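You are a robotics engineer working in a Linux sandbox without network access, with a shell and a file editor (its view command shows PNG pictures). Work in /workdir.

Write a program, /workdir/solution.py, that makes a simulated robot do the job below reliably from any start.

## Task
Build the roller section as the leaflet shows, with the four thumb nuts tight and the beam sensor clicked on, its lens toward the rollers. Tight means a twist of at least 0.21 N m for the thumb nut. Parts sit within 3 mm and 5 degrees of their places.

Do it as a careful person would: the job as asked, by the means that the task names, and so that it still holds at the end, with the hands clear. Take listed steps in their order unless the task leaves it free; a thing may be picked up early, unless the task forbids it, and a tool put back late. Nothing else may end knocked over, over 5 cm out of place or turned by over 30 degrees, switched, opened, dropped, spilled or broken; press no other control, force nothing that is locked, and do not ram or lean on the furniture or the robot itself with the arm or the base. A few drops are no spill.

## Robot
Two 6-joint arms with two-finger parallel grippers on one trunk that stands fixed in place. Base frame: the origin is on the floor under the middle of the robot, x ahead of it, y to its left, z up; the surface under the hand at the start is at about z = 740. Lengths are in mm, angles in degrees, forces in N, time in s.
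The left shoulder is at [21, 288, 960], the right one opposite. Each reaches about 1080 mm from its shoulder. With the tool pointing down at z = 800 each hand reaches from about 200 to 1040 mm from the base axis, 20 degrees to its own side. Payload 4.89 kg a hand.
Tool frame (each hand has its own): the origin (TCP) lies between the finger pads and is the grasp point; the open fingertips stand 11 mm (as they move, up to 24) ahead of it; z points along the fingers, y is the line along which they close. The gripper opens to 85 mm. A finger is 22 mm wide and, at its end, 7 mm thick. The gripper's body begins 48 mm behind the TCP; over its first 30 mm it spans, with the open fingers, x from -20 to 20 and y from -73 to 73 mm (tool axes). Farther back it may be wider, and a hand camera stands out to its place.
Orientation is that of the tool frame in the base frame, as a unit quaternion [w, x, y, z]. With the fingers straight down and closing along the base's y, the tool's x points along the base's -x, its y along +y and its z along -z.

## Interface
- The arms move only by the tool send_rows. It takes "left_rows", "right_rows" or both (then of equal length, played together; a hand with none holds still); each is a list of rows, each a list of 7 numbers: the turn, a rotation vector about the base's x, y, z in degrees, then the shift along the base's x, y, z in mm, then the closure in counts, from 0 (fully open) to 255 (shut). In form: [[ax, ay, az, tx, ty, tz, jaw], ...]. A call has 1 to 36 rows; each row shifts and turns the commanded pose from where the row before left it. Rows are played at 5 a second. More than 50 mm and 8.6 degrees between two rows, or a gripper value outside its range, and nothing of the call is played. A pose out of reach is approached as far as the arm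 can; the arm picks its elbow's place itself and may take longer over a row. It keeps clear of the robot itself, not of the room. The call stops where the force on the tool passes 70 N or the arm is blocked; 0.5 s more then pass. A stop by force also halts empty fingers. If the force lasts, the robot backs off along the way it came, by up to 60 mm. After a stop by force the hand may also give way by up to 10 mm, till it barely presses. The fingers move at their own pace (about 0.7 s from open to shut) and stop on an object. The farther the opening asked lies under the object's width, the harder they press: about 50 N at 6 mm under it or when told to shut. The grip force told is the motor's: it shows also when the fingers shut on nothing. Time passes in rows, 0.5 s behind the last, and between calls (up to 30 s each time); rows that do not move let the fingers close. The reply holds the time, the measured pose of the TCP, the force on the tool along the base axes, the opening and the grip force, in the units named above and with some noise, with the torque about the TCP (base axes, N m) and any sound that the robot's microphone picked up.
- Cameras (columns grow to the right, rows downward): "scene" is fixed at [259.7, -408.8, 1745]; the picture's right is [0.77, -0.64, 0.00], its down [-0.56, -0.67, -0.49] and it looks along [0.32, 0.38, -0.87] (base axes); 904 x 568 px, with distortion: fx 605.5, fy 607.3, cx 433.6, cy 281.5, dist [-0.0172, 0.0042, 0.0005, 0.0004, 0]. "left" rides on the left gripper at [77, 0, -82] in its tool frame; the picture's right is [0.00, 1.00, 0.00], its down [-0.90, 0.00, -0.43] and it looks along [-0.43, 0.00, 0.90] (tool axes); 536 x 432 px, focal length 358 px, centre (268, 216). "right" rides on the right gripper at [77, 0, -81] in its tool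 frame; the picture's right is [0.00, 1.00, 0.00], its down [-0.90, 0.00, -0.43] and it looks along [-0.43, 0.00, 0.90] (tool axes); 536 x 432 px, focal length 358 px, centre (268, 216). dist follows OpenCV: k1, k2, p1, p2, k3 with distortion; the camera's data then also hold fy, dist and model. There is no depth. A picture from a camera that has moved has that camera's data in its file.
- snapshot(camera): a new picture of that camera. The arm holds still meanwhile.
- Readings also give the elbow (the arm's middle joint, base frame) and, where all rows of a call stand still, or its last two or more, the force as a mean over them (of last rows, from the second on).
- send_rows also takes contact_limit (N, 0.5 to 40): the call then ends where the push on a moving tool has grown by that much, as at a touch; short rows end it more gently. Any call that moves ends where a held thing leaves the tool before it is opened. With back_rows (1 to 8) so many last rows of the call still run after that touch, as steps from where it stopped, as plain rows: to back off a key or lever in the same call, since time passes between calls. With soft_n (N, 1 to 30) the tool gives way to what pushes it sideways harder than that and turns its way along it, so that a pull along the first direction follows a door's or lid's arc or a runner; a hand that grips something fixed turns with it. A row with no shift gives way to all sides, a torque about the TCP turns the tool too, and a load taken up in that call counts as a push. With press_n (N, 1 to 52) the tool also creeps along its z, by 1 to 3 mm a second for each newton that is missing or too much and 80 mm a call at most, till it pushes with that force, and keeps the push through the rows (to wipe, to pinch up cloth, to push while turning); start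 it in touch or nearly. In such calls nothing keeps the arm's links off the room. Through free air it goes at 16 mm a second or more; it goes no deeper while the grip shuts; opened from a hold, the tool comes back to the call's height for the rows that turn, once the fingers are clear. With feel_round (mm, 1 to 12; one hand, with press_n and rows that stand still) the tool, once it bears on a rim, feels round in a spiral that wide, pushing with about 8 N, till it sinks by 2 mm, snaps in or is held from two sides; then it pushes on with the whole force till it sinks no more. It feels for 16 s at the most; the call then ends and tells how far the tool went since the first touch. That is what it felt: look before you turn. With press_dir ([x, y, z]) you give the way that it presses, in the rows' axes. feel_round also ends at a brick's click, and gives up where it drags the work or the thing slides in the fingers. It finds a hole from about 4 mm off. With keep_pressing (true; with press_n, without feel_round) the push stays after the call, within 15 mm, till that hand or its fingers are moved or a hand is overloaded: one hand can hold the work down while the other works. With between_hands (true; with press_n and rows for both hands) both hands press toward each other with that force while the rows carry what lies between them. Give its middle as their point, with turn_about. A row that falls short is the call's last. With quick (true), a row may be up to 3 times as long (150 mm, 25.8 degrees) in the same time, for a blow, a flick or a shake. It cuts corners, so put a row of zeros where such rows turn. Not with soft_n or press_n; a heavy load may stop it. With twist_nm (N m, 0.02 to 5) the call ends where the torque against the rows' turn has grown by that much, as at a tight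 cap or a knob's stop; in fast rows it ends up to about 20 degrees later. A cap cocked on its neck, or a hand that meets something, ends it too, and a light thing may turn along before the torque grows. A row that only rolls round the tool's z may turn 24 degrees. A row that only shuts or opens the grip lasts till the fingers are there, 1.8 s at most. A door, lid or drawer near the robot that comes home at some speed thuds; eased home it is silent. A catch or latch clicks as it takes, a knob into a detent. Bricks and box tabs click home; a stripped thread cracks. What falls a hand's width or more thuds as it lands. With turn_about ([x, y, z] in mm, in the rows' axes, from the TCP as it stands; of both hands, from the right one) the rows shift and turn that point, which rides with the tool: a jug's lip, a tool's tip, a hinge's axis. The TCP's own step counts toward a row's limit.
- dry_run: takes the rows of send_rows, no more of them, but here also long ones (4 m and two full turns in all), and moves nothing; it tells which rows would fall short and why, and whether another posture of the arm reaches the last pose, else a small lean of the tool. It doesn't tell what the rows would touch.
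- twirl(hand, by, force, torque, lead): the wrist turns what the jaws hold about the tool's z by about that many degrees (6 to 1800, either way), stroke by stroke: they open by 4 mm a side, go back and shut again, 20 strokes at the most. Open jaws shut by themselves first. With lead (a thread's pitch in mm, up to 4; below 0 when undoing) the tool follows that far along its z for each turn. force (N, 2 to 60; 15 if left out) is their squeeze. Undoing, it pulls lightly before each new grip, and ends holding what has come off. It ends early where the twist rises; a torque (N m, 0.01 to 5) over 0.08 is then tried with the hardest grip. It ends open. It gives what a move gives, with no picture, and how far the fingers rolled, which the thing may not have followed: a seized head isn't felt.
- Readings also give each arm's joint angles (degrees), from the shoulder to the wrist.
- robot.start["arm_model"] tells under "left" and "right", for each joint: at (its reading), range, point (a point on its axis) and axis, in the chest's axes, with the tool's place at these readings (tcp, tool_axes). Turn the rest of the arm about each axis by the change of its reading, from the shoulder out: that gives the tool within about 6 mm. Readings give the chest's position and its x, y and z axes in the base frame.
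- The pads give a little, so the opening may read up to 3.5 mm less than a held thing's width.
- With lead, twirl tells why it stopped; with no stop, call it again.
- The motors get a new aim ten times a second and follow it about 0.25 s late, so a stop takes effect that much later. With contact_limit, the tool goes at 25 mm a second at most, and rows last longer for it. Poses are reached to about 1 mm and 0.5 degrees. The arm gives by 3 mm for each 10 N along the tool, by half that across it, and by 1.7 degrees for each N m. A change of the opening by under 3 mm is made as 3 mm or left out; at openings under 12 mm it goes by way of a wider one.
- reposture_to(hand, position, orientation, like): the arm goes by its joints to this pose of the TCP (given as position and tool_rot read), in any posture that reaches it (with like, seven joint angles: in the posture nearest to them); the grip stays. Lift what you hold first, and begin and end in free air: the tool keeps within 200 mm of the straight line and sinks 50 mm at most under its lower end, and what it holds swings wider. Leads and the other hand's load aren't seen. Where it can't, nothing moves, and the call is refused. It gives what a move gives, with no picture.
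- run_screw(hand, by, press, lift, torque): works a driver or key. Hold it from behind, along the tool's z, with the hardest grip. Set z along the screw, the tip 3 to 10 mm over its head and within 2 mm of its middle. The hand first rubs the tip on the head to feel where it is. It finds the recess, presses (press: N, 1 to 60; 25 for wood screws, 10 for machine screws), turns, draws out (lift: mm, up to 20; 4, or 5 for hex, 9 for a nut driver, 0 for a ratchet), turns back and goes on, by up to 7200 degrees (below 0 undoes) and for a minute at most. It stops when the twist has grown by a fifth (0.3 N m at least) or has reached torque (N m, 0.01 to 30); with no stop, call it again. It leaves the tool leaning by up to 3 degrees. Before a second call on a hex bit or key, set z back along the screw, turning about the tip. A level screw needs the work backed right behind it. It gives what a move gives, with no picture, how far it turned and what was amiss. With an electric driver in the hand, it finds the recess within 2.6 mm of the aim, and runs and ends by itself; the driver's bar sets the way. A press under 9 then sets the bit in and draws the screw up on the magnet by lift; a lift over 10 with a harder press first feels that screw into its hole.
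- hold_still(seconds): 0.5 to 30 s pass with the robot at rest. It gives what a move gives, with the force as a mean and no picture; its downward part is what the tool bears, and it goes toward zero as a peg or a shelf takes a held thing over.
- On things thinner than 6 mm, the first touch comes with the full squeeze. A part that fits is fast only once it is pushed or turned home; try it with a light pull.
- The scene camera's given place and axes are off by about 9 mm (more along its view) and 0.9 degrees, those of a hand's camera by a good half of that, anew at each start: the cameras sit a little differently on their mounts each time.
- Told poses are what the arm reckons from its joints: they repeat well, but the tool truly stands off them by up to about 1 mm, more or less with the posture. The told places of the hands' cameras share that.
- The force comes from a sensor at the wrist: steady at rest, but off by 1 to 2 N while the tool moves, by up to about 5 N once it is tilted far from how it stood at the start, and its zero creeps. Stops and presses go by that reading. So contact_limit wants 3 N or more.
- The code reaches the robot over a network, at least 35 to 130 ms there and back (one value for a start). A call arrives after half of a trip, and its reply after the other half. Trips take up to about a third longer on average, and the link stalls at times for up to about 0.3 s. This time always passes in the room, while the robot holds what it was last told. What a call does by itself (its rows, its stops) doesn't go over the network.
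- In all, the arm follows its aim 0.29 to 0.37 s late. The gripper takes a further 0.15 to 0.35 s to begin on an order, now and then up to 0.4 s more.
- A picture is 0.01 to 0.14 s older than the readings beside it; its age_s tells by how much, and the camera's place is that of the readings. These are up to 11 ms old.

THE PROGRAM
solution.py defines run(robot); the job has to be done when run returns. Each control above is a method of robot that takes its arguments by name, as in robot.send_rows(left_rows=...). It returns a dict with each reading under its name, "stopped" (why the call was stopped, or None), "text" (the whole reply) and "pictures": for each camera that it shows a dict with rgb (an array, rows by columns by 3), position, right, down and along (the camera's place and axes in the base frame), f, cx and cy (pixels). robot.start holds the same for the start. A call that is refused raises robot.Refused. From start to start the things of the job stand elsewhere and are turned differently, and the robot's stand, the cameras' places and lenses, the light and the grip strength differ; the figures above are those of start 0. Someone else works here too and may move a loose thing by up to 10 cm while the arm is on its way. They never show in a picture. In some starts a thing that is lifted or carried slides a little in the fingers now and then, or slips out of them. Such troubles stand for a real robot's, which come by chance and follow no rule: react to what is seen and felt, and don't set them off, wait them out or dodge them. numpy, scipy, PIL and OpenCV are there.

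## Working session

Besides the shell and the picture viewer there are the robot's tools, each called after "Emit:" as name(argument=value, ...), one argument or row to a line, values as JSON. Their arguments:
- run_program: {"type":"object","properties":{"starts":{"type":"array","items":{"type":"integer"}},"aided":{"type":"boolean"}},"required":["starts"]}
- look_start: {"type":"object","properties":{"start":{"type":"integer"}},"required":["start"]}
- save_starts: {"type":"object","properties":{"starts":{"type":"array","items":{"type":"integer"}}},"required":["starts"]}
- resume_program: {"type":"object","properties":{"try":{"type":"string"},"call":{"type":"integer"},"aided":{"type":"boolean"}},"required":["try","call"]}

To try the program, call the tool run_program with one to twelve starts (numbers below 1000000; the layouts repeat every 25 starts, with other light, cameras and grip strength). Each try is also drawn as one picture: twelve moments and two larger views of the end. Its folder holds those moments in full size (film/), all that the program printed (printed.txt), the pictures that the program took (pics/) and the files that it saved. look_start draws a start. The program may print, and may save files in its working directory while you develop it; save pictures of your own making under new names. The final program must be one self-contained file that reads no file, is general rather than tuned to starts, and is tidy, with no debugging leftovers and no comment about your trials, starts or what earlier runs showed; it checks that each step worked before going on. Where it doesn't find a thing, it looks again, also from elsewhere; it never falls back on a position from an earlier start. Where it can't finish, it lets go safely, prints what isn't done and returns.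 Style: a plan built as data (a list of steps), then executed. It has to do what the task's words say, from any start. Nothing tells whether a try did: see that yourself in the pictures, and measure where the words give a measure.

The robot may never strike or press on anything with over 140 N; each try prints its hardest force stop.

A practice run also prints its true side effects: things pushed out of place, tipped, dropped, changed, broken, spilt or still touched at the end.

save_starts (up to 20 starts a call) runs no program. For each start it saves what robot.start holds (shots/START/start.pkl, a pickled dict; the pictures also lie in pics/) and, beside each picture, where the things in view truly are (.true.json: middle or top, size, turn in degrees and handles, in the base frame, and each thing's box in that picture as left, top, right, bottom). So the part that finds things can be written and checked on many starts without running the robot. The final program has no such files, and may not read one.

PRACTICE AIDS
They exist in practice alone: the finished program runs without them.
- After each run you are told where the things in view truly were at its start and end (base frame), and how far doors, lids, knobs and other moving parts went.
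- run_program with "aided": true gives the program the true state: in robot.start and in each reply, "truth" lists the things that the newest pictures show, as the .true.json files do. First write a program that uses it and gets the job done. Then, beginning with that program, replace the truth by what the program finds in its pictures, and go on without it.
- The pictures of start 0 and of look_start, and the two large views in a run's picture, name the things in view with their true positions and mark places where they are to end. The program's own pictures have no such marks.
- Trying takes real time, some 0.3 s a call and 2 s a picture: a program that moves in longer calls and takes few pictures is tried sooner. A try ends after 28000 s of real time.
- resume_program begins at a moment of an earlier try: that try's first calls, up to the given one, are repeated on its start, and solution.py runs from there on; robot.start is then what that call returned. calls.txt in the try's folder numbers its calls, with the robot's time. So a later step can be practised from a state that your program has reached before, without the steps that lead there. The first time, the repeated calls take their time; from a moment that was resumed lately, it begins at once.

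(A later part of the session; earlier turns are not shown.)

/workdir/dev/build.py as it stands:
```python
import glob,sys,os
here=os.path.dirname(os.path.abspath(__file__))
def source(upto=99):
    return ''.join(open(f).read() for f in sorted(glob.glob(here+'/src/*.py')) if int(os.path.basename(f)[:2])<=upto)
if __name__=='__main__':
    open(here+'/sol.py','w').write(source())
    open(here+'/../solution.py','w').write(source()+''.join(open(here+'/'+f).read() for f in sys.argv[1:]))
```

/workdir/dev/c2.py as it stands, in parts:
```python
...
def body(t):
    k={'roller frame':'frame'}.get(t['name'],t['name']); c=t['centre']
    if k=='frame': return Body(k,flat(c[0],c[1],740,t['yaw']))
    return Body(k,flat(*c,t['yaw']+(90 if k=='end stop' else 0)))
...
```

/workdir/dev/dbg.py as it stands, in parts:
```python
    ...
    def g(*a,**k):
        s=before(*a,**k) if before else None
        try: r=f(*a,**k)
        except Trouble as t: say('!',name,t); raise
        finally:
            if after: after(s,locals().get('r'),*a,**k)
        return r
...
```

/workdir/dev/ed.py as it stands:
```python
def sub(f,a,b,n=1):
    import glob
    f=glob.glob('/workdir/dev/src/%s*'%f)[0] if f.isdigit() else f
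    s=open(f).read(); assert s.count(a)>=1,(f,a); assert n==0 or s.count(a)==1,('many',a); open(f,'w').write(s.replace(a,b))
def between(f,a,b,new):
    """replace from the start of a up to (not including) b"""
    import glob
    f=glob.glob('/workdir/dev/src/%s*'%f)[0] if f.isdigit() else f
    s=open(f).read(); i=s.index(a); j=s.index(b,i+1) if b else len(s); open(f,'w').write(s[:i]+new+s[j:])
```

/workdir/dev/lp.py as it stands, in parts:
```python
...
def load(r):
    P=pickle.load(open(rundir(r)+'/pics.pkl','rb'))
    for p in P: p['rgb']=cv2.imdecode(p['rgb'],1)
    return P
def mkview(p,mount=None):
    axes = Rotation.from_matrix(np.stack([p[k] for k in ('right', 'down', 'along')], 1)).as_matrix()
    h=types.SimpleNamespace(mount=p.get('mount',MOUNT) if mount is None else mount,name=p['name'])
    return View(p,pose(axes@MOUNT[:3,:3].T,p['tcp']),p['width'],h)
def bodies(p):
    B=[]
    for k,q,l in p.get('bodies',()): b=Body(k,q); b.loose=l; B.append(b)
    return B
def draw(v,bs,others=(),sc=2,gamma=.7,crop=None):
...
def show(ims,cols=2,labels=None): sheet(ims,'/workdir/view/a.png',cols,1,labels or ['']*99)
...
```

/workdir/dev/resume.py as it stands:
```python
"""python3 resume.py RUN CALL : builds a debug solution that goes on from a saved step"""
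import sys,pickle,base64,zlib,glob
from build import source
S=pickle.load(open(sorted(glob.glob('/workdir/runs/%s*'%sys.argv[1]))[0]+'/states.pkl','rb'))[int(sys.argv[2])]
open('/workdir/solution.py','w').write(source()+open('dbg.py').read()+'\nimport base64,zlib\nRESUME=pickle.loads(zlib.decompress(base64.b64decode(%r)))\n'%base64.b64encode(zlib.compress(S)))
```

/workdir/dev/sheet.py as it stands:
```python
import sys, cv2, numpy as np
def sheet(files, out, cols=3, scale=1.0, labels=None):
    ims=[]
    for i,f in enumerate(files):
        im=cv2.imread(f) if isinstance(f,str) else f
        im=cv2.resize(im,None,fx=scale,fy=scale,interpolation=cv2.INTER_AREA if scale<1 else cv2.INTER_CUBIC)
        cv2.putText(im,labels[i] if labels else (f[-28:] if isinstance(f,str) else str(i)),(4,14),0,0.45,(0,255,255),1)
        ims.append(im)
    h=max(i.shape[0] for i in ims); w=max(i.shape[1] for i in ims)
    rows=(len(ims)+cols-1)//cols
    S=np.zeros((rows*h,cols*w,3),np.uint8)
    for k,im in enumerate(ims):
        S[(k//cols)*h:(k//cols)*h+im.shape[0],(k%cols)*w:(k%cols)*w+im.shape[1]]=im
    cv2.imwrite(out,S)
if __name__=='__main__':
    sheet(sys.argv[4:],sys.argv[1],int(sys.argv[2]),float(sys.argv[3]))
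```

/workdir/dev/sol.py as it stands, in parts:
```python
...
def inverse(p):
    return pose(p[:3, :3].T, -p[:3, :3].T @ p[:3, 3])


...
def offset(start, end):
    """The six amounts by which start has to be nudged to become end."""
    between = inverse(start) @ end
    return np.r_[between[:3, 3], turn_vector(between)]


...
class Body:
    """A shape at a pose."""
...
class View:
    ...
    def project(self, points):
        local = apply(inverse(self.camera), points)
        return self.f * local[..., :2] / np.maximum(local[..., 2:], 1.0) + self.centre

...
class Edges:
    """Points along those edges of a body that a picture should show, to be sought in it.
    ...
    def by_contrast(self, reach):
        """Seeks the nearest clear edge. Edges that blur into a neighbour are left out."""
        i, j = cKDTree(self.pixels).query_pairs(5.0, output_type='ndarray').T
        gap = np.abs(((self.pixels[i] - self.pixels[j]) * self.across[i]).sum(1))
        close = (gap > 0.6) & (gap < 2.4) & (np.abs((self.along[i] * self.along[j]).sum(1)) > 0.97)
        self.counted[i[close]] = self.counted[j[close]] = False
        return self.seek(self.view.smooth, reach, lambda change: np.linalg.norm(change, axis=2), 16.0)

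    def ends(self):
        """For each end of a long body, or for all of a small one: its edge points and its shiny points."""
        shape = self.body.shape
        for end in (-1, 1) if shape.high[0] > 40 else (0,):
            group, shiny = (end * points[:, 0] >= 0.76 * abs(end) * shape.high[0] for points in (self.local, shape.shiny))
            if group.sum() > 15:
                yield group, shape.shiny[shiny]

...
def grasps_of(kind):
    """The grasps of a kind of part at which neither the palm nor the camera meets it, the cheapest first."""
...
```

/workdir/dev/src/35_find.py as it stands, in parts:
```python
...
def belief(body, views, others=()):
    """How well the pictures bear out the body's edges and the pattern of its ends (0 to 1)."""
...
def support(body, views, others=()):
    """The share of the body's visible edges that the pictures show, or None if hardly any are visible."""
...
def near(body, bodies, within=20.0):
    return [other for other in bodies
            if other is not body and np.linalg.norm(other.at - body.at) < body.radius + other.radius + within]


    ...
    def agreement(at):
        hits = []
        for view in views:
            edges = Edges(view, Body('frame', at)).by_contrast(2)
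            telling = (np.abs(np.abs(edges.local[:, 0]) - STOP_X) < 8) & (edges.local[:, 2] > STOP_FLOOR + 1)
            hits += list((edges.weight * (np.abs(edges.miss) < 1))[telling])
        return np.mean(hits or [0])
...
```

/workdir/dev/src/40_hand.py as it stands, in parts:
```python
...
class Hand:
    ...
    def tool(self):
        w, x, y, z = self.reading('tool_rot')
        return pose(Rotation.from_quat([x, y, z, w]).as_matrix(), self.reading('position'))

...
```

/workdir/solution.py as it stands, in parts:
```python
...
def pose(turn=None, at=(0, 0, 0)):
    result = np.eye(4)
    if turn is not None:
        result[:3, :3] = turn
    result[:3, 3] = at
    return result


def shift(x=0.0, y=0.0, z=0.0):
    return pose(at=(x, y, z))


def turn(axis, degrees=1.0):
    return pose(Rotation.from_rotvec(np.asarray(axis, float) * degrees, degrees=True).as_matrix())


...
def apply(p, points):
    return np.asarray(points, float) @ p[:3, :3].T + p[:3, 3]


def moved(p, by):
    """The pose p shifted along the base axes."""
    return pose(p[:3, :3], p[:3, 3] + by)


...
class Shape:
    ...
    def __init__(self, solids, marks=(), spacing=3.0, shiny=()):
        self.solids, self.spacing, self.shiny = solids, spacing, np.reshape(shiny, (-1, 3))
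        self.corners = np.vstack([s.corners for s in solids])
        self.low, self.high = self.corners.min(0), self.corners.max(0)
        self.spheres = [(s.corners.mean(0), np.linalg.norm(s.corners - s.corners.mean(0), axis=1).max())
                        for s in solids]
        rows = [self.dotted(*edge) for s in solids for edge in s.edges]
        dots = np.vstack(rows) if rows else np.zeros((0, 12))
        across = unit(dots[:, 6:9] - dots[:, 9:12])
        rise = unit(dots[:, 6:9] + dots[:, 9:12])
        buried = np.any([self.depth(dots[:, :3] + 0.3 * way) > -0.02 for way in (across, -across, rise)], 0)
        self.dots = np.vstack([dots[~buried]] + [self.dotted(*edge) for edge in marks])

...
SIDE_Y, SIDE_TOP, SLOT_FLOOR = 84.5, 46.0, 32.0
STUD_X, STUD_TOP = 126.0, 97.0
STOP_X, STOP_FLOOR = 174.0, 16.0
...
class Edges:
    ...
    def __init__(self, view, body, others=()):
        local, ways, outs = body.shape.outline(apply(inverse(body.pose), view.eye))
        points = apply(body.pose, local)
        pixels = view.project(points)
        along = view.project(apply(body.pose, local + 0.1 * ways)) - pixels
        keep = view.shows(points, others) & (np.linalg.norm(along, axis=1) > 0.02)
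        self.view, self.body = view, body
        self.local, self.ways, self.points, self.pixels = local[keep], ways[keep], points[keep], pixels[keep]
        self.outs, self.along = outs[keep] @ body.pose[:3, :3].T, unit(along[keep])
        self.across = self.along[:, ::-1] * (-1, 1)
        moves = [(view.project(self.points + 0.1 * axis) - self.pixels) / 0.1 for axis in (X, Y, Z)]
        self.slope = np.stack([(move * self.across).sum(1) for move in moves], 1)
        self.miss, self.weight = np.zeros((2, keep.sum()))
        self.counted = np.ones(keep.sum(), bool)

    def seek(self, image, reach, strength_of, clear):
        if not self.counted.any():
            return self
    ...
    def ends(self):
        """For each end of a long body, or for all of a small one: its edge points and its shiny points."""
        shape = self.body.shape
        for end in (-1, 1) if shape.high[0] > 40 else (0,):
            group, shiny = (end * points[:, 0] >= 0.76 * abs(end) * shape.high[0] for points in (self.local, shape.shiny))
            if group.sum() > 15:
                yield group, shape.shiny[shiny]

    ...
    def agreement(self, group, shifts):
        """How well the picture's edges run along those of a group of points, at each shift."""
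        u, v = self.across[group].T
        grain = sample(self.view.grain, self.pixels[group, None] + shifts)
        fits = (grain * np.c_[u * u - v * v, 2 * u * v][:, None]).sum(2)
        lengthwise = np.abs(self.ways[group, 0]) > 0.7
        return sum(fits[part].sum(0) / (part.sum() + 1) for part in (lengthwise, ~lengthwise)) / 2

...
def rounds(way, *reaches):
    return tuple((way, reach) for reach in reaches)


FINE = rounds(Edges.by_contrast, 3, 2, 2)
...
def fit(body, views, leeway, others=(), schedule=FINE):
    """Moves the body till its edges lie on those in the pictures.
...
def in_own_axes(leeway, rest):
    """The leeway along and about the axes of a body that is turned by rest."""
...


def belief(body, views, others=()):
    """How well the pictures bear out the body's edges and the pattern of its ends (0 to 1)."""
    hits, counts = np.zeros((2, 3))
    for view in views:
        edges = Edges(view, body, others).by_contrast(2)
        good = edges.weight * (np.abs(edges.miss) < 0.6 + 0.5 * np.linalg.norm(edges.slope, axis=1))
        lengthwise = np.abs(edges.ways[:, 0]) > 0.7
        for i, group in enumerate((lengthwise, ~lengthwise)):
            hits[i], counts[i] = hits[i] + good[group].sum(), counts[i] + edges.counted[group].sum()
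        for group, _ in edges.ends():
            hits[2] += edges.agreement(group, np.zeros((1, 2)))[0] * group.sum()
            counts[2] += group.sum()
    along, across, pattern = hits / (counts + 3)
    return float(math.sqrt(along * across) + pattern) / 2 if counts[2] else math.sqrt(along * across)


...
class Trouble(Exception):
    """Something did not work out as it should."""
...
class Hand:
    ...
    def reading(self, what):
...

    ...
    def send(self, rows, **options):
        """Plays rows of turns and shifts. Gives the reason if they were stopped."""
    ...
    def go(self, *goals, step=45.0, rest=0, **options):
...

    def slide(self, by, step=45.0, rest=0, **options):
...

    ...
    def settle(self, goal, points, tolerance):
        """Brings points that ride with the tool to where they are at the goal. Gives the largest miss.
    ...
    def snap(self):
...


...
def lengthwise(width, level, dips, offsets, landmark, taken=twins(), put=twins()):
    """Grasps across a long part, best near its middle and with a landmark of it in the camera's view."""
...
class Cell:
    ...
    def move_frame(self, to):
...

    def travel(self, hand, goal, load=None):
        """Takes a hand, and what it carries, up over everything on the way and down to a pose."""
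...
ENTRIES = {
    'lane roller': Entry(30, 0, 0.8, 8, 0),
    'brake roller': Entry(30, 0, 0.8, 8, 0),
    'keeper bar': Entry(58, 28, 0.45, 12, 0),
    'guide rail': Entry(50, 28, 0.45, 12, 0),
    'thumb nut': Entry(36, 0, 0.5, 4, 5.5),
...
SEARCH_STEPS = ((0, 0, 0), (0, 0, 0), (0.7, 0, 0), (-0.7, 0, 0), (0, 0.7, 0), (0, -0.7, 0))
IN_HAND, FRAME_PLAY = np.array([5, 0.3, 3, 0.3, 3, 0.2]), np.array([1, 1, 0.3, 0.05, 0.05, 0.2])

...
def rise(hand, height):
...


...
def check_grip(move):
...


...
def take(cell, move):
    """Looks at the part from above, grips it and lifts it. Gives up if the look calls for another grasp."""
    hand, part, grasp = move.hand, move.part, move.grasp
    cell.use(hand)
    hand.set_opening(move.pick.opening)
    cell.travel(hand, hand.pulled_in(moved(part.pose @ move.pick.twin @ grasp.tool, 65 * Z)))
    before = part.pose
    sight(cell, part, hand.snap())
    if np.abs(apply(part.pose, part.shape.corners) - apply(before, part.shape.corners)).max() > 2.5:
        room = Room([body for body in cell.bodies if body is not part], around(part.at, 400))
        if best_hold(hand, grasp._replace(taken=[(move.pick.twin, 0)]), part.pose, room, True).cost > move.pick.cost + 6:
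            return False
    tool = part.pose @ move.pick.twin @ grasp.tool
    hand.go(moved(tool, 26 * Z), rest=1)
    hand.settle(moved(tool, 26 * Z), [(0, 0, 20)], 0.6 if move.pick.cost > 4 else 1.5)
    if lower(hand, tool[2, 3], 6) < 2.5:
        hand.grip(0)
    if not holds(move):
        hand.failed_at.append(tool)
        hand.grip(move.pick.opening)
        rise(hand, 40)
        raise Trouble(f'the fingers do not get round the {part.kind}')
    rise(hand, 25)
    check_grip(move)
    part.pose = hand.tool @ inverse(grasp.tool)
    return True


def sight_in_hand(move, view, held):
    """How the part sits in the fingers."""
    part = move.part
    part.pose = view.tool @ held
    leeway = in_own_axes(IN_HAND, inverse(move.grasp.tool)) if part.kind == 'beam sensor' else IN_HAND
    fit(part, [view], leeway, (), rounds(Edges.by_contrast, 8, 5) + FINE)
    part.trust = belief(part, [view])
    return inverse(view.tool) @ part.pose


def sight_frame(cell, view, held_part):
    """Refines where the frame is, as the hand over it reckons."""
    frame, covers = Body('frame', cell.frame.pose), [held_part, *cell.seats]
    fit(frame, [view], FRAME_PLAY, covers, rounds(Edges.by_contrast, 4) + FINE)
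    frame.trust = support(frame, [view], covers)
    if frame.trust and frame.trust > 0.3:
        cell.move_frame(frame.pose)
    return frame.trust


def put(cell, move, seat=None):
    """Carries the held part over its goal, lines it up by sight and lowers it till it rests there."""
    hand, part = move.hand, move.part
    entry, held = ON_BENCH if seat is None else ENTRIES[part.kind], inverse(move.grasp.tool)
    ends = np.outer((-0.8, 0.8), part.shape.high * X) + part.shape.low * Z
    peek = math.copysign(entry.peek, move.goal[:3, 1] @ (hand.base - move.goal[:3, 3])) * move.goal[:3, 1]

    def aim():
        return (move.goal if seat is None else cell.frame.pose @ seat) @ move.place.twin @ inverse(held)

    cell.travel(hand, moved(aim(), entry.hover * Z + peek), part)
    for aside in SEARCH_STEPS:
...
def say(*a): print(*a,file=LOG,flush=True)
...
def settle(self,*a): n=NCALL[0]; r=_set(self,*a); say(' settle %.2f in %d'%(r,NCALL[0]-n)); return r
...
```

```bash
cd /workdir/dev; grep -n -A22 '^MOVE #488' ../runs/021_start0/log.txt | grep '  #' | cut -c1-150 | tail -7;  awk '/^MOVE #488/,/stroke/' ../runs/021_start0/log.txt | grep contact_limit | cut -c1-150; cat > t1.py <<'EOF'
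from lp import *
P=load('021'); ims=[]
I=[i for i,p in enumerate(P) if abs(p['width']-25.9)<.5]; print(I)
for i in (I[0],I[2],I[3],I[6]):
    v=mkview(P[i]); B=bodies(P[i+1]); f=B[0]; seated=[b for b in B[1:] if not b.loose and b.kind not in('tray','leaflet','thumb nut')]
    k=Body('thumb nut',v.tool@inverse(grasps_of('thumb nut')[0].tool))
    ims.append(draw(v,[f,k],[k]+seated,2.2,crop=(268,200,200)))
show(ims)
EOF
python3 t1.py; ls -l --time-style=full-iso ../runs/017_start1*/film.png | cut -c30-
```

```text
397-  #495 r 3 [ 0.  0.  0.  0.  0. 25.]  -> [607.5, -463.9, 792.2] t 1197.6 F [-0.6, 0.6, -0.8] T [-0.1, -0.08, 0.0] w 25.9
398-  #496 r 16 [ -0.   -0.2  16.6 108.8 343.3  92.8]  -> [716.4, -121.1, 885.3] t 1201.6 F [-0.1, -0.3, -0.2] T [0.03, -0.03, 0.02] w 25.9
399-  #497 snap 19 right
402-  #498 r 3 [ 0.2 -1.9 -0.2 -1.5  0.7 -0.5]  -> [714.7, -120.2, 885.2] t 1203.2 F [-0.2, 0.1, -1.0] T [-0.02, -0.02, 0.02] w 25.9
404-  #499 r 10 [  0.    0.    0.    0.    0.  -33.9] {'contact_limit': 4} -> [714.5, -120.3, 862.2] t 1205.5 F [-1.2, 0.3, 1.0] T [-0.05, -0.02, 0.04
406-  #500 r 4 [ 0.1  0.4 -0.2  0.4 -0.1 22.6]  -> [714.9, -120.9, 884.7] t 1207.1 F [0.1, 0.3, -0.7] T [-0.04, 0.02, 0.02] w 25.9
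407-  #501 snap 20 right
  #493 r 8 [  0.    0.    0.    0.    0.  -26.1] {'contact_limit': 6} -> [607.5, -464.1, 767.8] t 1194.1 F [-0.4, 0.1, 0.4] T [-0.01, -0.04, 0.01] w 4
  #499 r 10 [  0.    0.    0.    0.    0.  -33.9] {'contact_limit': 4} -> [714.5, -120.3, 862.2] t 1205.5 F [-1.2, 0.3, 1.0] T [-0.05, -0.02, 0.04] w 
  #503 r 10 [  0.    0.    0.    0.    0.  -33.6] {'contact_limit': 4} -> [714.3, -120.5, 861.9] t 1211.0 F [-1.2, 0.8, 0.5] T [-0.11, 0.06, 0.0] w 25
  #506 r 10 [  0.    0.    0.    0.    0.  -33.6] {'contact_limit': 4} -> [714.5, -120.4, 862.2] t 1215.2 F [-0.7, 0.6, 0.6] T [-0.07, -0.02, 0.01] w 
  #510 r 10 [  0.   0.   0.   0.   0. -33.] {'contact_limit': 4} -> [713.7, -120.4, 855.4] t 1221.0 F [-0.5, 0.6, 0.3] T [-0.06, -0.04, 0.02] w 25.9 s
[13, 17, 19, 20, 21, 22, 76, 80, 84]
970 1970-01-01 00:00:00.000000000 +0000 ../runs/017_start10/film.png
317 1970-01-01 00:00:00.000000000 +0000 ../runs/017_start11/film.png
997 1970-01-01 00:00:00.000000000 +0000 ../runs/017_start12/film.png
007 1970-01-01 00:00:00.000000000 +0000 ../runs/017_start13/film.png
604 1970-01-01 00:00:00.000000000 +0000 ../runs/017_start14/film.png
109 1970-01-01 00:00:00.000000000 +0000 ../runs/017_start15/film.png
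324 1970-01-01 00:00:00.000000000 +0000 ../runs/017_start16/film.png
913 1970-01-01 00:00:00.000000000 +0000 ../runs/017_start17/film.png
719 1970-01-01 00:00:00.000000000 +0000 ../runs/017_start18/film.png
839 1970-01-01 00:00:00.000000000 +0000 ../runs/017_start19/film.png
```

View /workdir/view/a.png

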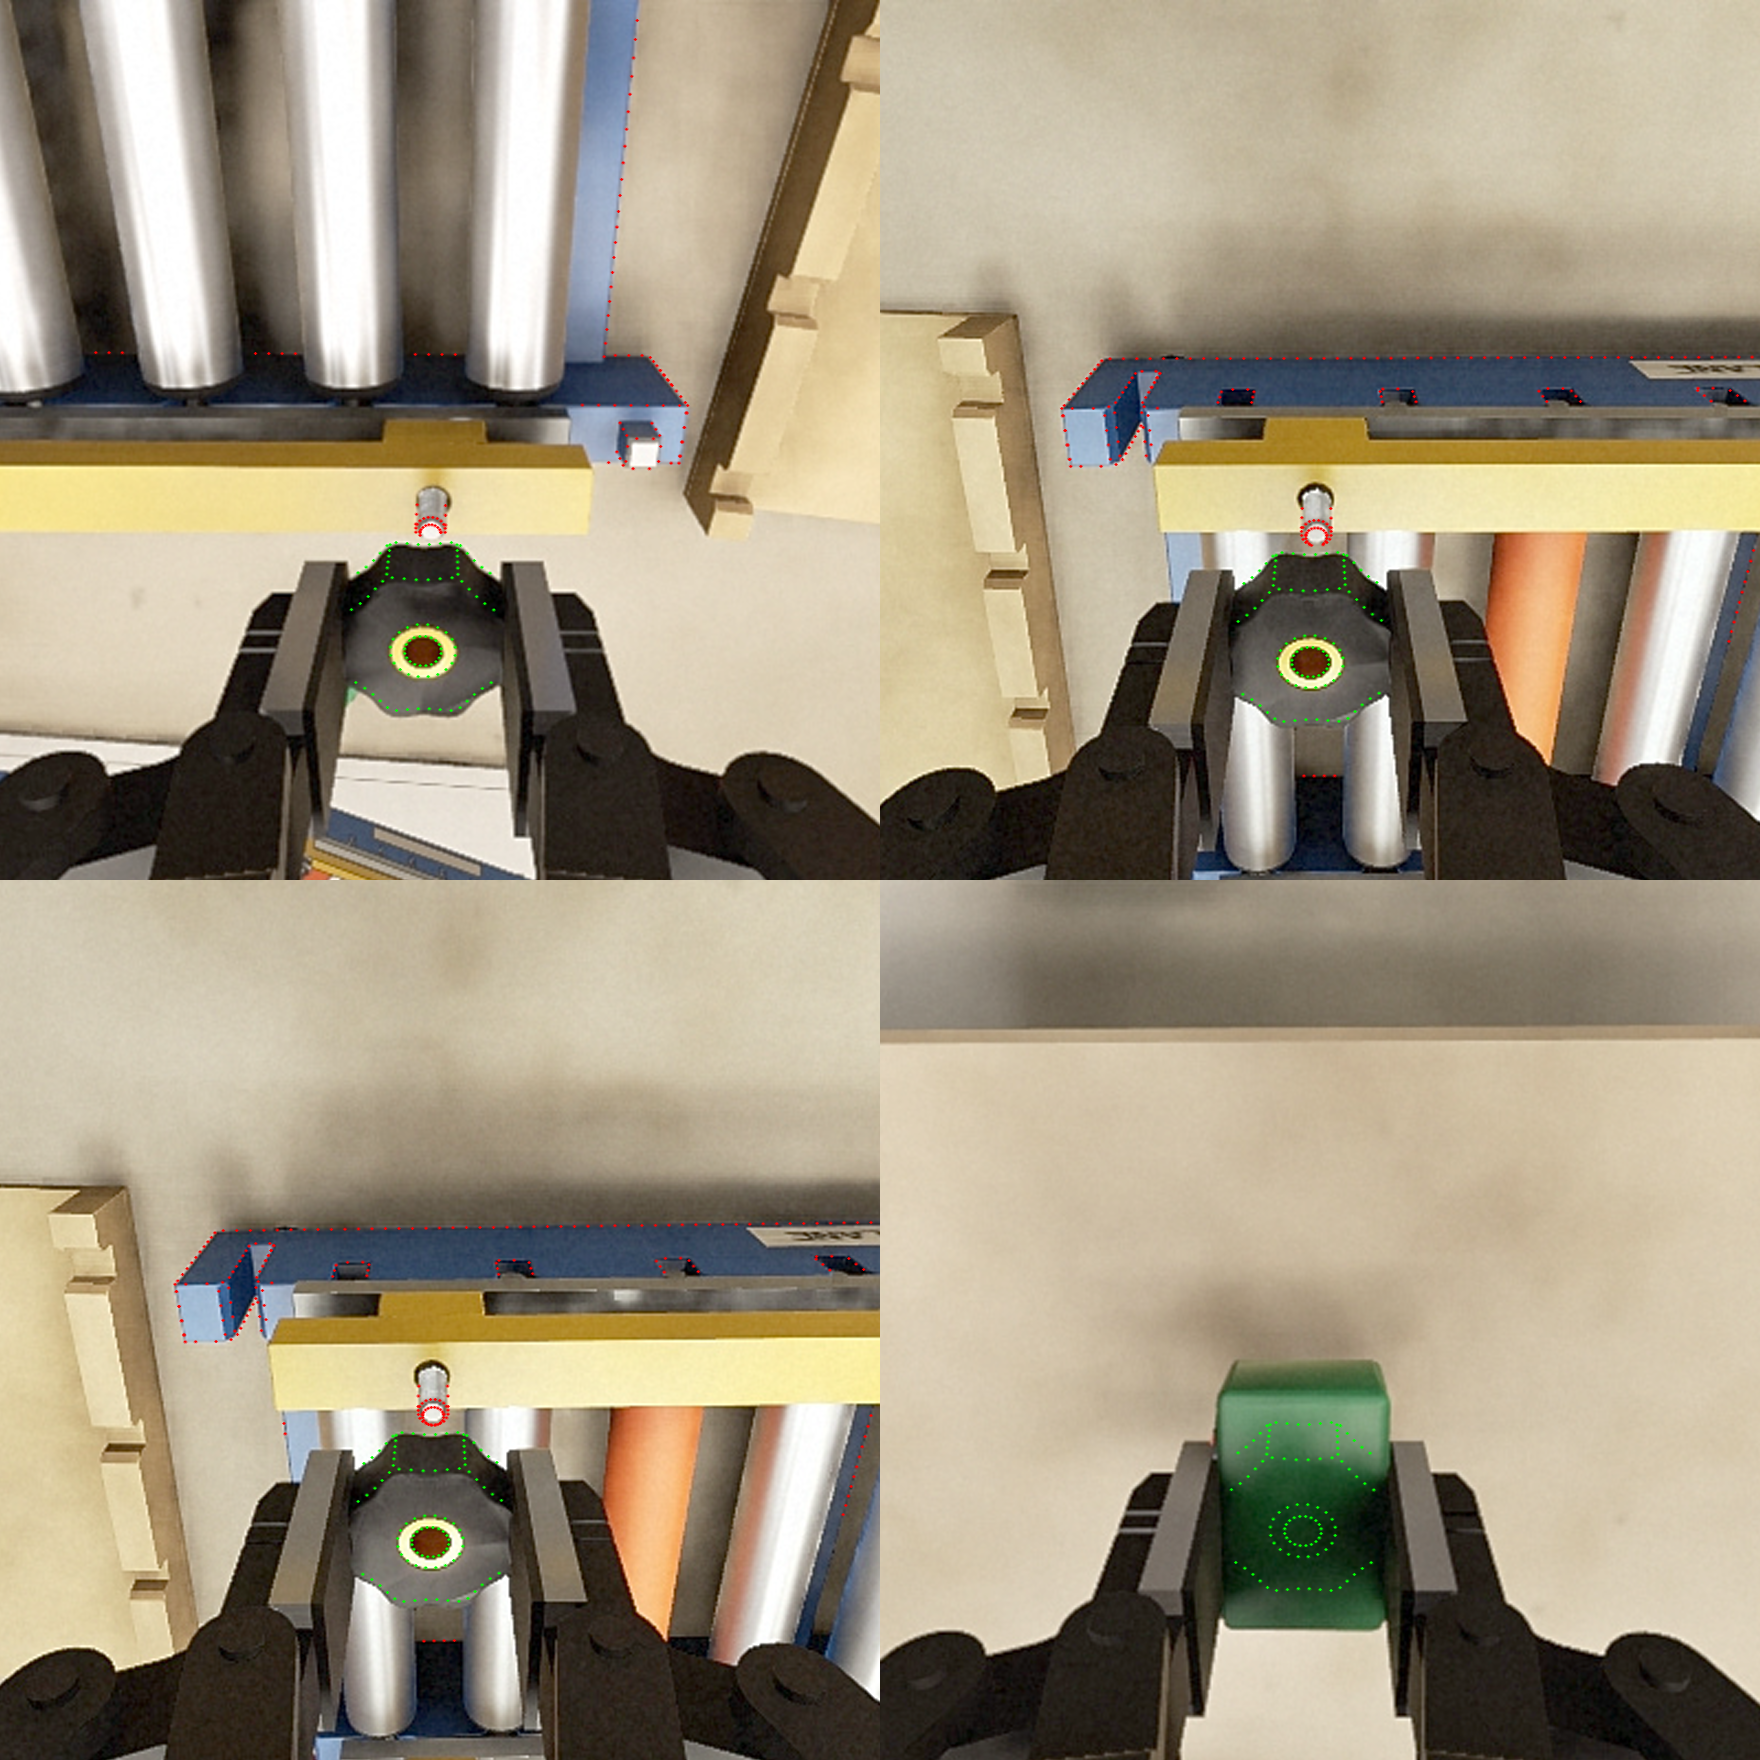

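```bash
cd /workdir/dev; L=../runs/021_start0/log.txt; grep -B3 -E "sight \[.* 0.1[89]$" $L | grep snap | head -1; cat > t1.py <<'EOF'
from lp import *
P=load('021'); ims=[]
for i in (27,75,84):
    v=mkview(P[i]); B=bodies(P[i]); k=[b for b in B if b.kind=='beam sensor'][0]
    if i==84: k.pose=v.tool@inverse([g for g in grasps_of('beam sensor') if g.cost==0 and abs(g.tool[2,2]+1)<1e-6][0].tool)
    q=v.project(k.at); o=near(k,B,60) if i!=84 else []
    ims.append(draw(v,[k],o,3,crop=(*q,100)))
    e=Edges(v,k,o).by_contrast(2); L=np.abs(e.ways[:,0])>.7; print(len(e.points),e.counted.sum(),L.sum(),e.weight[L].mean(),e.weight[~L].mean(),belief(k,[v],o),support(k,[v],o),[ (e.agreement(g,np.zeros((1,2))),g.sum()) for g,_ in e.ends()])
show(ims,3)
EOF
python3 t1.py
```

```text
  #602 snap 27 left
100 68 0 nan 0.68 0.1669798258527339 0.970588207244873 [(array([0.34]), np.int64(100))]
128 128 28 1.0 0.9997962 0.8099066909588719 0.9060907959938049 [(array([0.73]), np.int64(128))]
60 60 0 nan 0.96444094 0.15867040754259104 0.9644409418106079 [(array([0.33]), np.int64(60))]/workdir/dev/t1.py:8: RuntimeWarning: Mean of empty slice.
  e=Edges(v,k,o).by_contrast(2); L=np.abs(e.ways[:,0])>.7; print(len(e.points),e.counted.sum(),L.sum(),e.weight[L].mean(),e.weight[~L].mean(),belief(k,[v],o),support(k,[v],o),[ (e.agreement(g,np.zeros((1,2))),g.sum()) for g,_ in e.ends()])
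numpy/_core/_methods.py:144: RuntimeWarning: invalid value encountered in divide
  ret = ret.dtype.type(ret / rcount)
```

View /workdir/view/a.png

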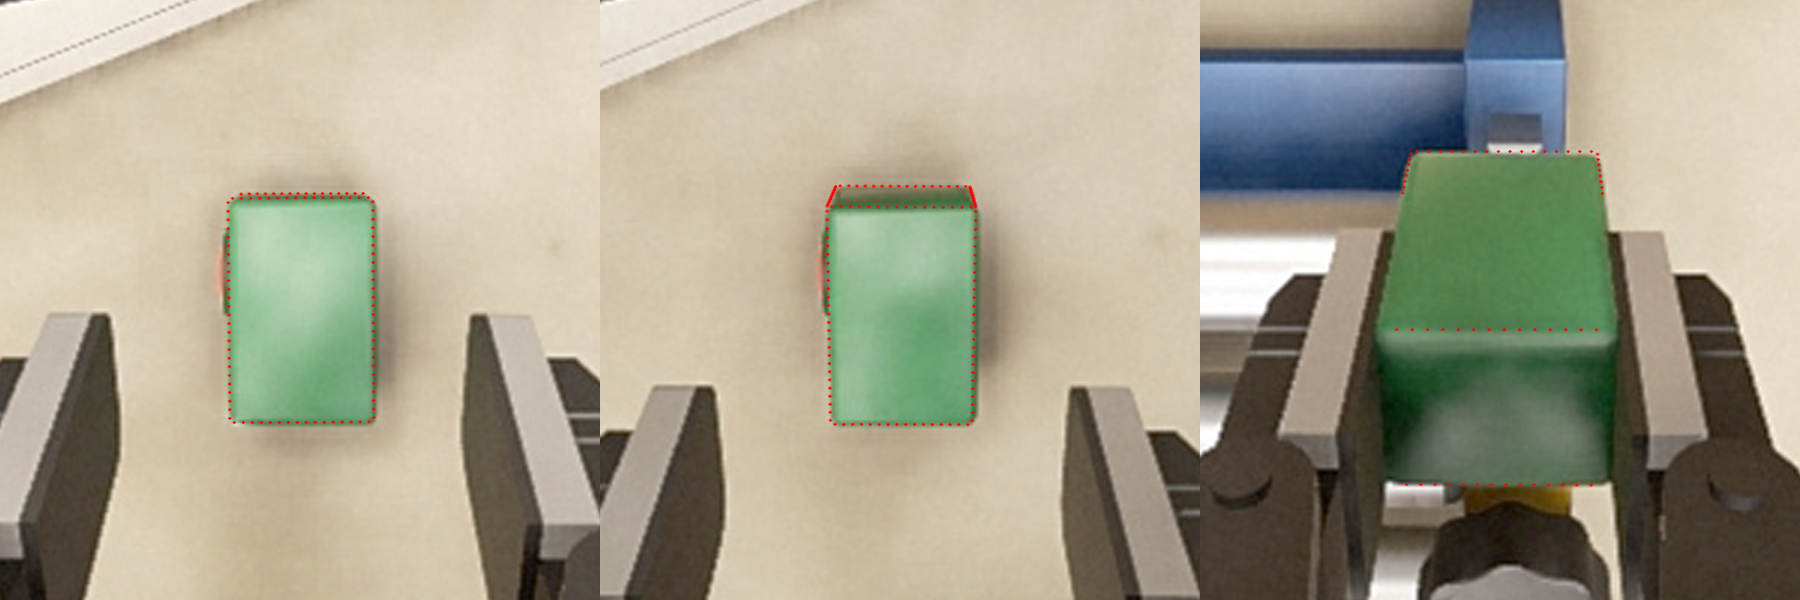

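```bash
cd /workdir/dev; python3 - <<'EOF'
from ed import *
sub('30','''        self.counted = np.ones(keep.sum(), bool)
''','''        self.counted = np.ones(keep.sum(), bool)
        doubled = (self.along @ (1, 1j)) ** 2
        self.lengthwise = np.abs(self.ways[:, 0]) > 0.7 if body.shape.long else (doubled * doubled.sum().conj()).real > 0
''')
sub('30','''        lengthwise = np.abs(self.ways[group, 0]) > 0.7
''','''        lengthwise = self.lengthwise[group]
''')
sub('30','if shape.high[0] > 40 else','if shape.long else')
sub('20','''self.corners.min(0), self.corners.max(0)
''','''self.corners.min(0), self.corners.max(0)
        self.long = self.high[0] > 40
''')
sub('35','''        lengthwise = np.abs(edges.ways[:, 0]) > 0.7
        for i, group in enumerate((lengthwise, ~lengthwise)):''','''        for i, group in enumerate((edges.lengthwise, ~edges.lengthwise)):''')
sub('25','STUD_X, STUD_TOP = 126.0, 97.0','STUD_X, STUD_TOP = 126.0, 97.4')
sub('70','''IN_HAND, FRAME_PLAY = np.array([5, 0.3, 3, 0.3, 3, 0.2]), np.array([1, 1, 0.3, 0.05, 0.05, 0.2])''',
'''FRAME_PLAY = np.array([1, 1, 0.3, 0.05, 0.05, 0.2])
HELD_FAST, SLID = np.array([1, 0.3, 0.15, 0.1, 0.1, 0.2]), np.array([5, 0.3, 4, 0.5, 4, 0.5])''')
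sub('70','''    rise(hand, 25)
    check_grip(move)
    part.pose = hand.tool @ inverse(grasp.tool)
    return True
''','''    held = shift(*(inverse(hand.tool) @ tool)[:3, 3] * (1, 0, 1)) @ inverse(grasp.tool)
    rise(hand, 25)
    check_grip(move)
    part.pose = hand.tool @ held
    return True
''')
between('70','def sight_in_hand','def sight_frame','''def sight_in_hand(move, view, held):
    """How the part sits in the fingers: about as before, unless the picture shows that it has slid."""
    part, fits = move.part, []
    for leeway, reaches, doubt in ((HELD_FAST, (4,), 0), (SLID, (14, 10, 7, 5), 0.1)):
        seen = Body(part.kind, view.tool @ held)
        own = leeway if part.shape.long else in_own_axes(leeway, inverse(move.grasp.tool))
        fit(seen, [view], own, (), rounds(Edges.by_contrast, *reaches) + FINE)
        fits.append(((support(seen, [view]) or 0) + belief(seen, [view]) - 2 * doubt, seen.pose))
    part.trust, part.pose = max(fits, key=lambda entry: entry[0])
    return inverse(view.tool) @ part.pose


''')
sub('70','''ENTRIES[part.kind], inverse(move.grasp.tool)''','''ENTRIES[part.kind], inverse(hand.tool) @ part.pose''')
between('70',"    frame.trust = support(frame, [view], covers)","def put(",'''    frame.trust = support(frame, [view], covers)
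    if frame.trust is not None:
        if frame.trust < 0.3:
            raise Trouble('the frame is not where it was')
        cell.move_frame(frame.pose)
    return frame.trust


''')
EOF
cat > x1.py <<'EOF'

def put(cell, move, seat=None):
    hand, part = move.hand, move.part
    entry, held = ENTRIES[part.kind], inverse(hand.tool) @ part.pose
    peek = math.copysign(entry.peek, move.goal[:3, 1] @ (hand.base - move.goal[:3, 3])) * move.goal[:3, 1]
    def aim(off=shift()): return cell.frame.pose @ seat @ move.place.twin @ off @ inverse(held)
    cell.travel(hand, moved(aim(), entry.hover * Z + peek), part)
    holes=np.array([[-126,0,-4],[126,0,-4.]])
    about=lambda a: shift(-126)@turn(Z,a)@shift(126)
    for name,off in (('y1.2',shift(y=1.2)),('y2',shift(y=2)),('x2',shift(x=2)),('far2',about(.45)),('far3.5',about(.8)),('y3.5',shift(y=3.5)),('near3.5',shift(126)@turn(Z,.8)@shift(-126))):
        view = hand.snap(); held = sight_in_hand(move, view, held); sight_frame(cell, view, part)
        above = moved(aim(off), entry.hover * Z)
        hand.go(above, rest=2); hand.settle(above, apply(held, holes), .4)
        hand.send([np.zeros(6)]*3)
        def st(t):
            e=apply(inverse(cell.frame.pose@seat@move.place.twin)@hand.tool@held,holes)-holes
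            say('X',name,t,e[0],e[1],'F',hand.tool[:3,:3].T@hand.reading('contact_force'),'T',hand.tool[:3,:3].T@hand.reading('ft_torque'))
        st('above')
        for d in (12,6):
            s=hand.slide(-d*Z,step=3,rest=3,contact_limit=8); st('down%s'%('!' if s else ''))
            if s: break
        hand.go(above, moved(above, peek), rest=2)
    raise KeyError
EOF
python3 resume.py 020 173; cat x1.py >> ../solution.py
```

```text
(no output)
```

Emit:
resume_program(
  try="020_start0",
  call=173,
  aided=true,
)

```text
start 0: the program ran to its end; ended at 441 s after 61 calls; force stops 0; side effects: rs keeper0 is still touched; picture: runs/022_start0/film.png
truly, at the start (base frame, mm): roller frame middle [794.0, 9.0, 787.0], turned -87.0 degrees; lane roller middle [789.0, 322.0, 764.0], turned -95.0 degrees; lane roller middle [845.0, 317.0, 764.0], turned -95.0 degrees; lane roller middle [945.0, 363.0, 755.0], turned 53.0 degrees; lane roller middle [557.0, 217.0, 752.0], turned 92.0 degrees; lane roller middle [772.0, -299.0, 764.0], turned -89.0 degrees; brake roller middle [892.0, -289.0, 757.0], turned 3.0 degrees; lane roller middle [745.0, -436.0, 752.0], turned 5.0 degrees; lane roller middle [716.0, -300.0, 764.0], turned -89.0 degrees; keeper bar middle [648.0, 180.0, 744.0], turned -84.0 degrees; guide rail middle [510.0, 299.0, 754.0], turned -90.0 degrees; keeper bar middle [629.0, -179.0, 744.0], turned 96.0 degrees; guide rail middle [574.0, -138.0, 754.0], turned -92.0 degrees; end stop middle [967.0, -123.0, 768.0], turned -11.0 degrees; thumb nut middle [570.0, 439.0, 748.0], turned -86.0 degrees; thumb nut middle [531.0, -243.0, 748.0], turned 178.0 degrees
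truly, at the end (base frame, mm): roller frame middle [794.0, 9.0, 787.0], turned -87.0 degrees; lane roller middle [789.0, 114.0, 776.0], turned -177.0 degrees; lane roller middle [787.0, 156.0, 776.0], turned -177.0 degrees; lane roller middle [802.0, -138.0, 776.0], turned 3.0 degrees; lane roller middle [791.0, 72.0, 776.0], turned -177.0 degrees; lane roller middle [794.0, 30.0, 776.0], turned -177.0 degrees; brake roller middle [796.0, -54.0, 776.0], turned 3.0 degrees; lane roller middle [799.0, -96.0, 776.0], turned 3.0 degrees; lane roller middle [795.0, -12.0, 776.0], turned 3.0 degrees; keeper bar middle [860.0, 11.0, 839.0], turned -79.0 degrees; guide rail middle [510.0, 299.0, 754.0], turned -90.0 degrees; keeper bar middle [629.0, -179.0, 744.0], turned 96.0 degrees; guide rail middle [574.0, -138.0, 754.0], turned -92.0 degrees; end stop middle [967.0, -123.0, 768.0], turned -11.0 degrees; thumb nut middle [570.0, 439.0, 748.0], turned -86.0 degrees; thumb nut middle [756.0, 513.0, 748.0], turned 22.0 degrees
art
    carry(cell, move, step.seat if move.goal is goal else None, step.finish)
    ~~~~~^^^^^^^^^^^^^^^^^^^^^^^^^^^^^^^^^^^^^^^^^^^^^^^^^^^^^^^^^^^^^^^^^^^
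  File "solution.py", line 1749, in g
    try: r=f(*a,**k)
           ~^^^^^^^^
  File "solution.py", line 1617, in carry
    put(cell, move, seat)
    ~~~^^^^^^^^^^^^^^^^^^
  File "solution.py", line 1833, in put
    raise KeyError
KeyError
```

```bash
cd /workdir/dev; ./lg 022 | grep -E '^X|inhand|END' | cut -c1-150
```

```text
 inhand [-0.12  0.02 -0.03 -0.    0.01  0.  ] 1.71
X y1.2 above [-0.    1.47 57.98] [-0.01  0.6  59.07] F [ 0.26 -0.19  1.17] T [-0.03  0.05 -0.  ]
X y1.2 down [-0.34  0.99 45.96] [-0.34  0.8  46.68] F [ 0.35 -2.39  1.58] T [-0.    0.06 -0.05]
X y1.2 down [ 0.42  0.98 40.23] [ 0.42  0.04 40.61] F [ 0.26 -3.49 -0.03] T [-0.04  0.09 -0.11]
 inhand [-0.06  0.05 -0.03 -0.    0.01  0.03] 1.69
X y2 above [ 0.33  2.18 58.51] [ 0.32  1.82 58.12] F [ 0.19 -0.8   1.19] T [-0.11  0.06 -0.01]
X y2 down [ 0.43  2.25 48.94] [ 0.42  2.33 49.32] F [-1.23 -0.93 -3.11] T [-0.01  0.06 -0.01]
X y2 down! [ 0.42  2.27 48.96] [ 0.42  1.92 49.27] F [-0.67 -1.02 -0.98] T [-0.08  0.09 -0.  ]
 inhand [-0.04  0.05 -0.02 -0.    0.01  0.01] 1.70
X x2 above [ 2.19  0.64 57.88] [ 2.19 -0.15 58.58] F [ 0.16 -0.21  1.19] T [-0.02  0.08 -0.01]
X x2 down [ 2.1   0.5  48.87] [ 2.09 -0.21 49.6 ] F [-0.82 -1.76 -4.24] T [-0.1   0.07  0.  ]
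X x2 down! [ 2.17  0.44 48.62] [ 2.16 -0.35 50.04] F [-0.71 -1.22 -1.18] T [-0.1   0.1   0.01]
 inhand [ 0.04  0.03 -0.02 -0.    0.01 -0.01] 1.66
X far2 above [-0.11 -0.43 58.6 ] [-0.14  2.18 57.48] F [ 0.27 -0.71  1.58] T [-0.08  0.05  0.03]
X far2 down [ 0.49  0.38 46.32] [ 0.46  3.02 48.4 ] F [ 0.42 -0.46 -1.02] T [-0.   -0.35  0.02]
X far2 down [ 0.18  0.2  40.62] [ 0.15  2.83 42.7 ] F [ 0.25 -0.37 -1.29] T [-0.05 -0.29  0.01]
 inhand [-0.8  -0.1  -0.03  0.   -0.01 -0.12] 1.67
X far3.5 above [ 0.05 -0.19 58.11] [ 0.01  4.13 58.5 ] F [ 0.27 -0.6   1.06] T [-0.06  0.06  0.01]
X far3.5 down [ 0.18  0.1  46.21] [ 0.13  4.42 46.6 ] F [ 0.19 -0.61  1.18] T [-0.08  0.06  0.01]
X far3.5 down [ 0.26  0.08 41.05] [ 0.22  4.05 42.19] F [-0.26 -0.59 -1.38] T [-0.05 -0.25  0.03]
 inhand [-0.93 -0.19 -0.04  0.   -0.03 -0.18] 1.72
X y3.5 above [-0.27  4.08 57.68] [-0.28  3.04 58.07] F [-0.2  -0.12  0.96] T [-0.01  0.13  0.  ]
X y3.5 down [-0.27  4.31 48.91] [-0.28  3.31 48.24] F [-1.92 -1.35 -4.6 ] T [-0.06  0.25 -0.04]
X y3.5 down! [-0.15  4.38 48.58] [-0.16  3.34 48.97] F [-0.59 -0.72 -1.  ] T [-0.05  0.12 -0.03]
 inhand [-0.49 -0.12 -0.02  0.   -0.01 -0.11] 1.69
X near3.5 above [-0.28 -3.23 58.5 ] [-0.32 -0.4  57.38] F [ 0.33 -0.7   1.36] T [-0.09  0.03  0.01]
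X near3.5 down [-0.39 -3.12 48.23] [-0.43  0.18 46.04] F [-0.43 -0.37 -3.28] T [-0.07  0.26 -0.01]
X near3.5 down [-0.3  -2.85 45.77] [-0.33  0.11 44.32] F [-1.42 -2.15 -8.6 ] T [-0.    0.23  0.02]
END real 143 cpu 2
```

```bash
cd /workdir/dev; cat > t1.py <<'EOF'
from lp import *
P=load('022')
g=[g for g in grasps_of('keeper bar') if abs(-(g.tool@shift(z=20))[0,3]-67)<1.5 and abs(math.degrees(math.atan2(g.tool[0,2],-g.tool[2,2]))-12)<1][0]
for i in range(1,len(P)):
    v=mkview(P[i]); out=[]
    for lw,re in (((1,.3,.5,.1,1,.2),(4,)),(SLID,(14,10,7,5))):
        k=Body('keeper bar',v.tool@inverse(g.tool)); fit(k,[v],np.array(lw),(),rounds(Edges.by_contrast,*re)+FINE)
        out+=[offset(v.tool@inverse(g.tool),k.pose),'%.2f %.2f'%(support(k,[v]),belief(k,[v]))]
    print(i,*out)
EOF
python3 t1.py
```

```text
1 [-0.05  0.03  0.01 -0.   -0.04  0.  ] 0.95 0.75 [-0.05  0.04  0.29 -0.01 -0.16  0.01] 0.94 0.75
2 [-0.09  0.05 -0.   -0.    0.05  0.03] 0.93 0.75 [-0.14  0.05 -0.   -0.01  0.08  0.03] 0.93 0.75
3 [-0.07  0.03  0.03 -0.    0.03  0.  ] 0.95 0.76 [-0.09  0.05  0.34 -0.01 -0.09  0.01] 0.96 0.76
4 [ 0.02  0.03  0.01 -0.    0.04 -0.02] 0.96 0.70 [-0.26  0.03  0.13 -0.   -0.   -0.02] 0.96 0.72
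5 [-0.09 -0.1   0.01  0.   -0.77 -0.13] 0.94 0.73 [ 0.1  -0.09  2.18  0.01 -1.94 -0.13] 0.97 0.74
6 [-0.07 -0.09  0.02  0.   -0.79 -0.12] 0.94 0.74 [-0.01 -0.08  2.27  0.02 -1.95 -0.12] 0.96 0.76
7 [-0.08 -0.01  0.06 -0.    0.12 -0.06] 0.96 0.74 [-0.15 -0.01  0.58  0.   -0.05 -0.06] 0.94 0.74
```

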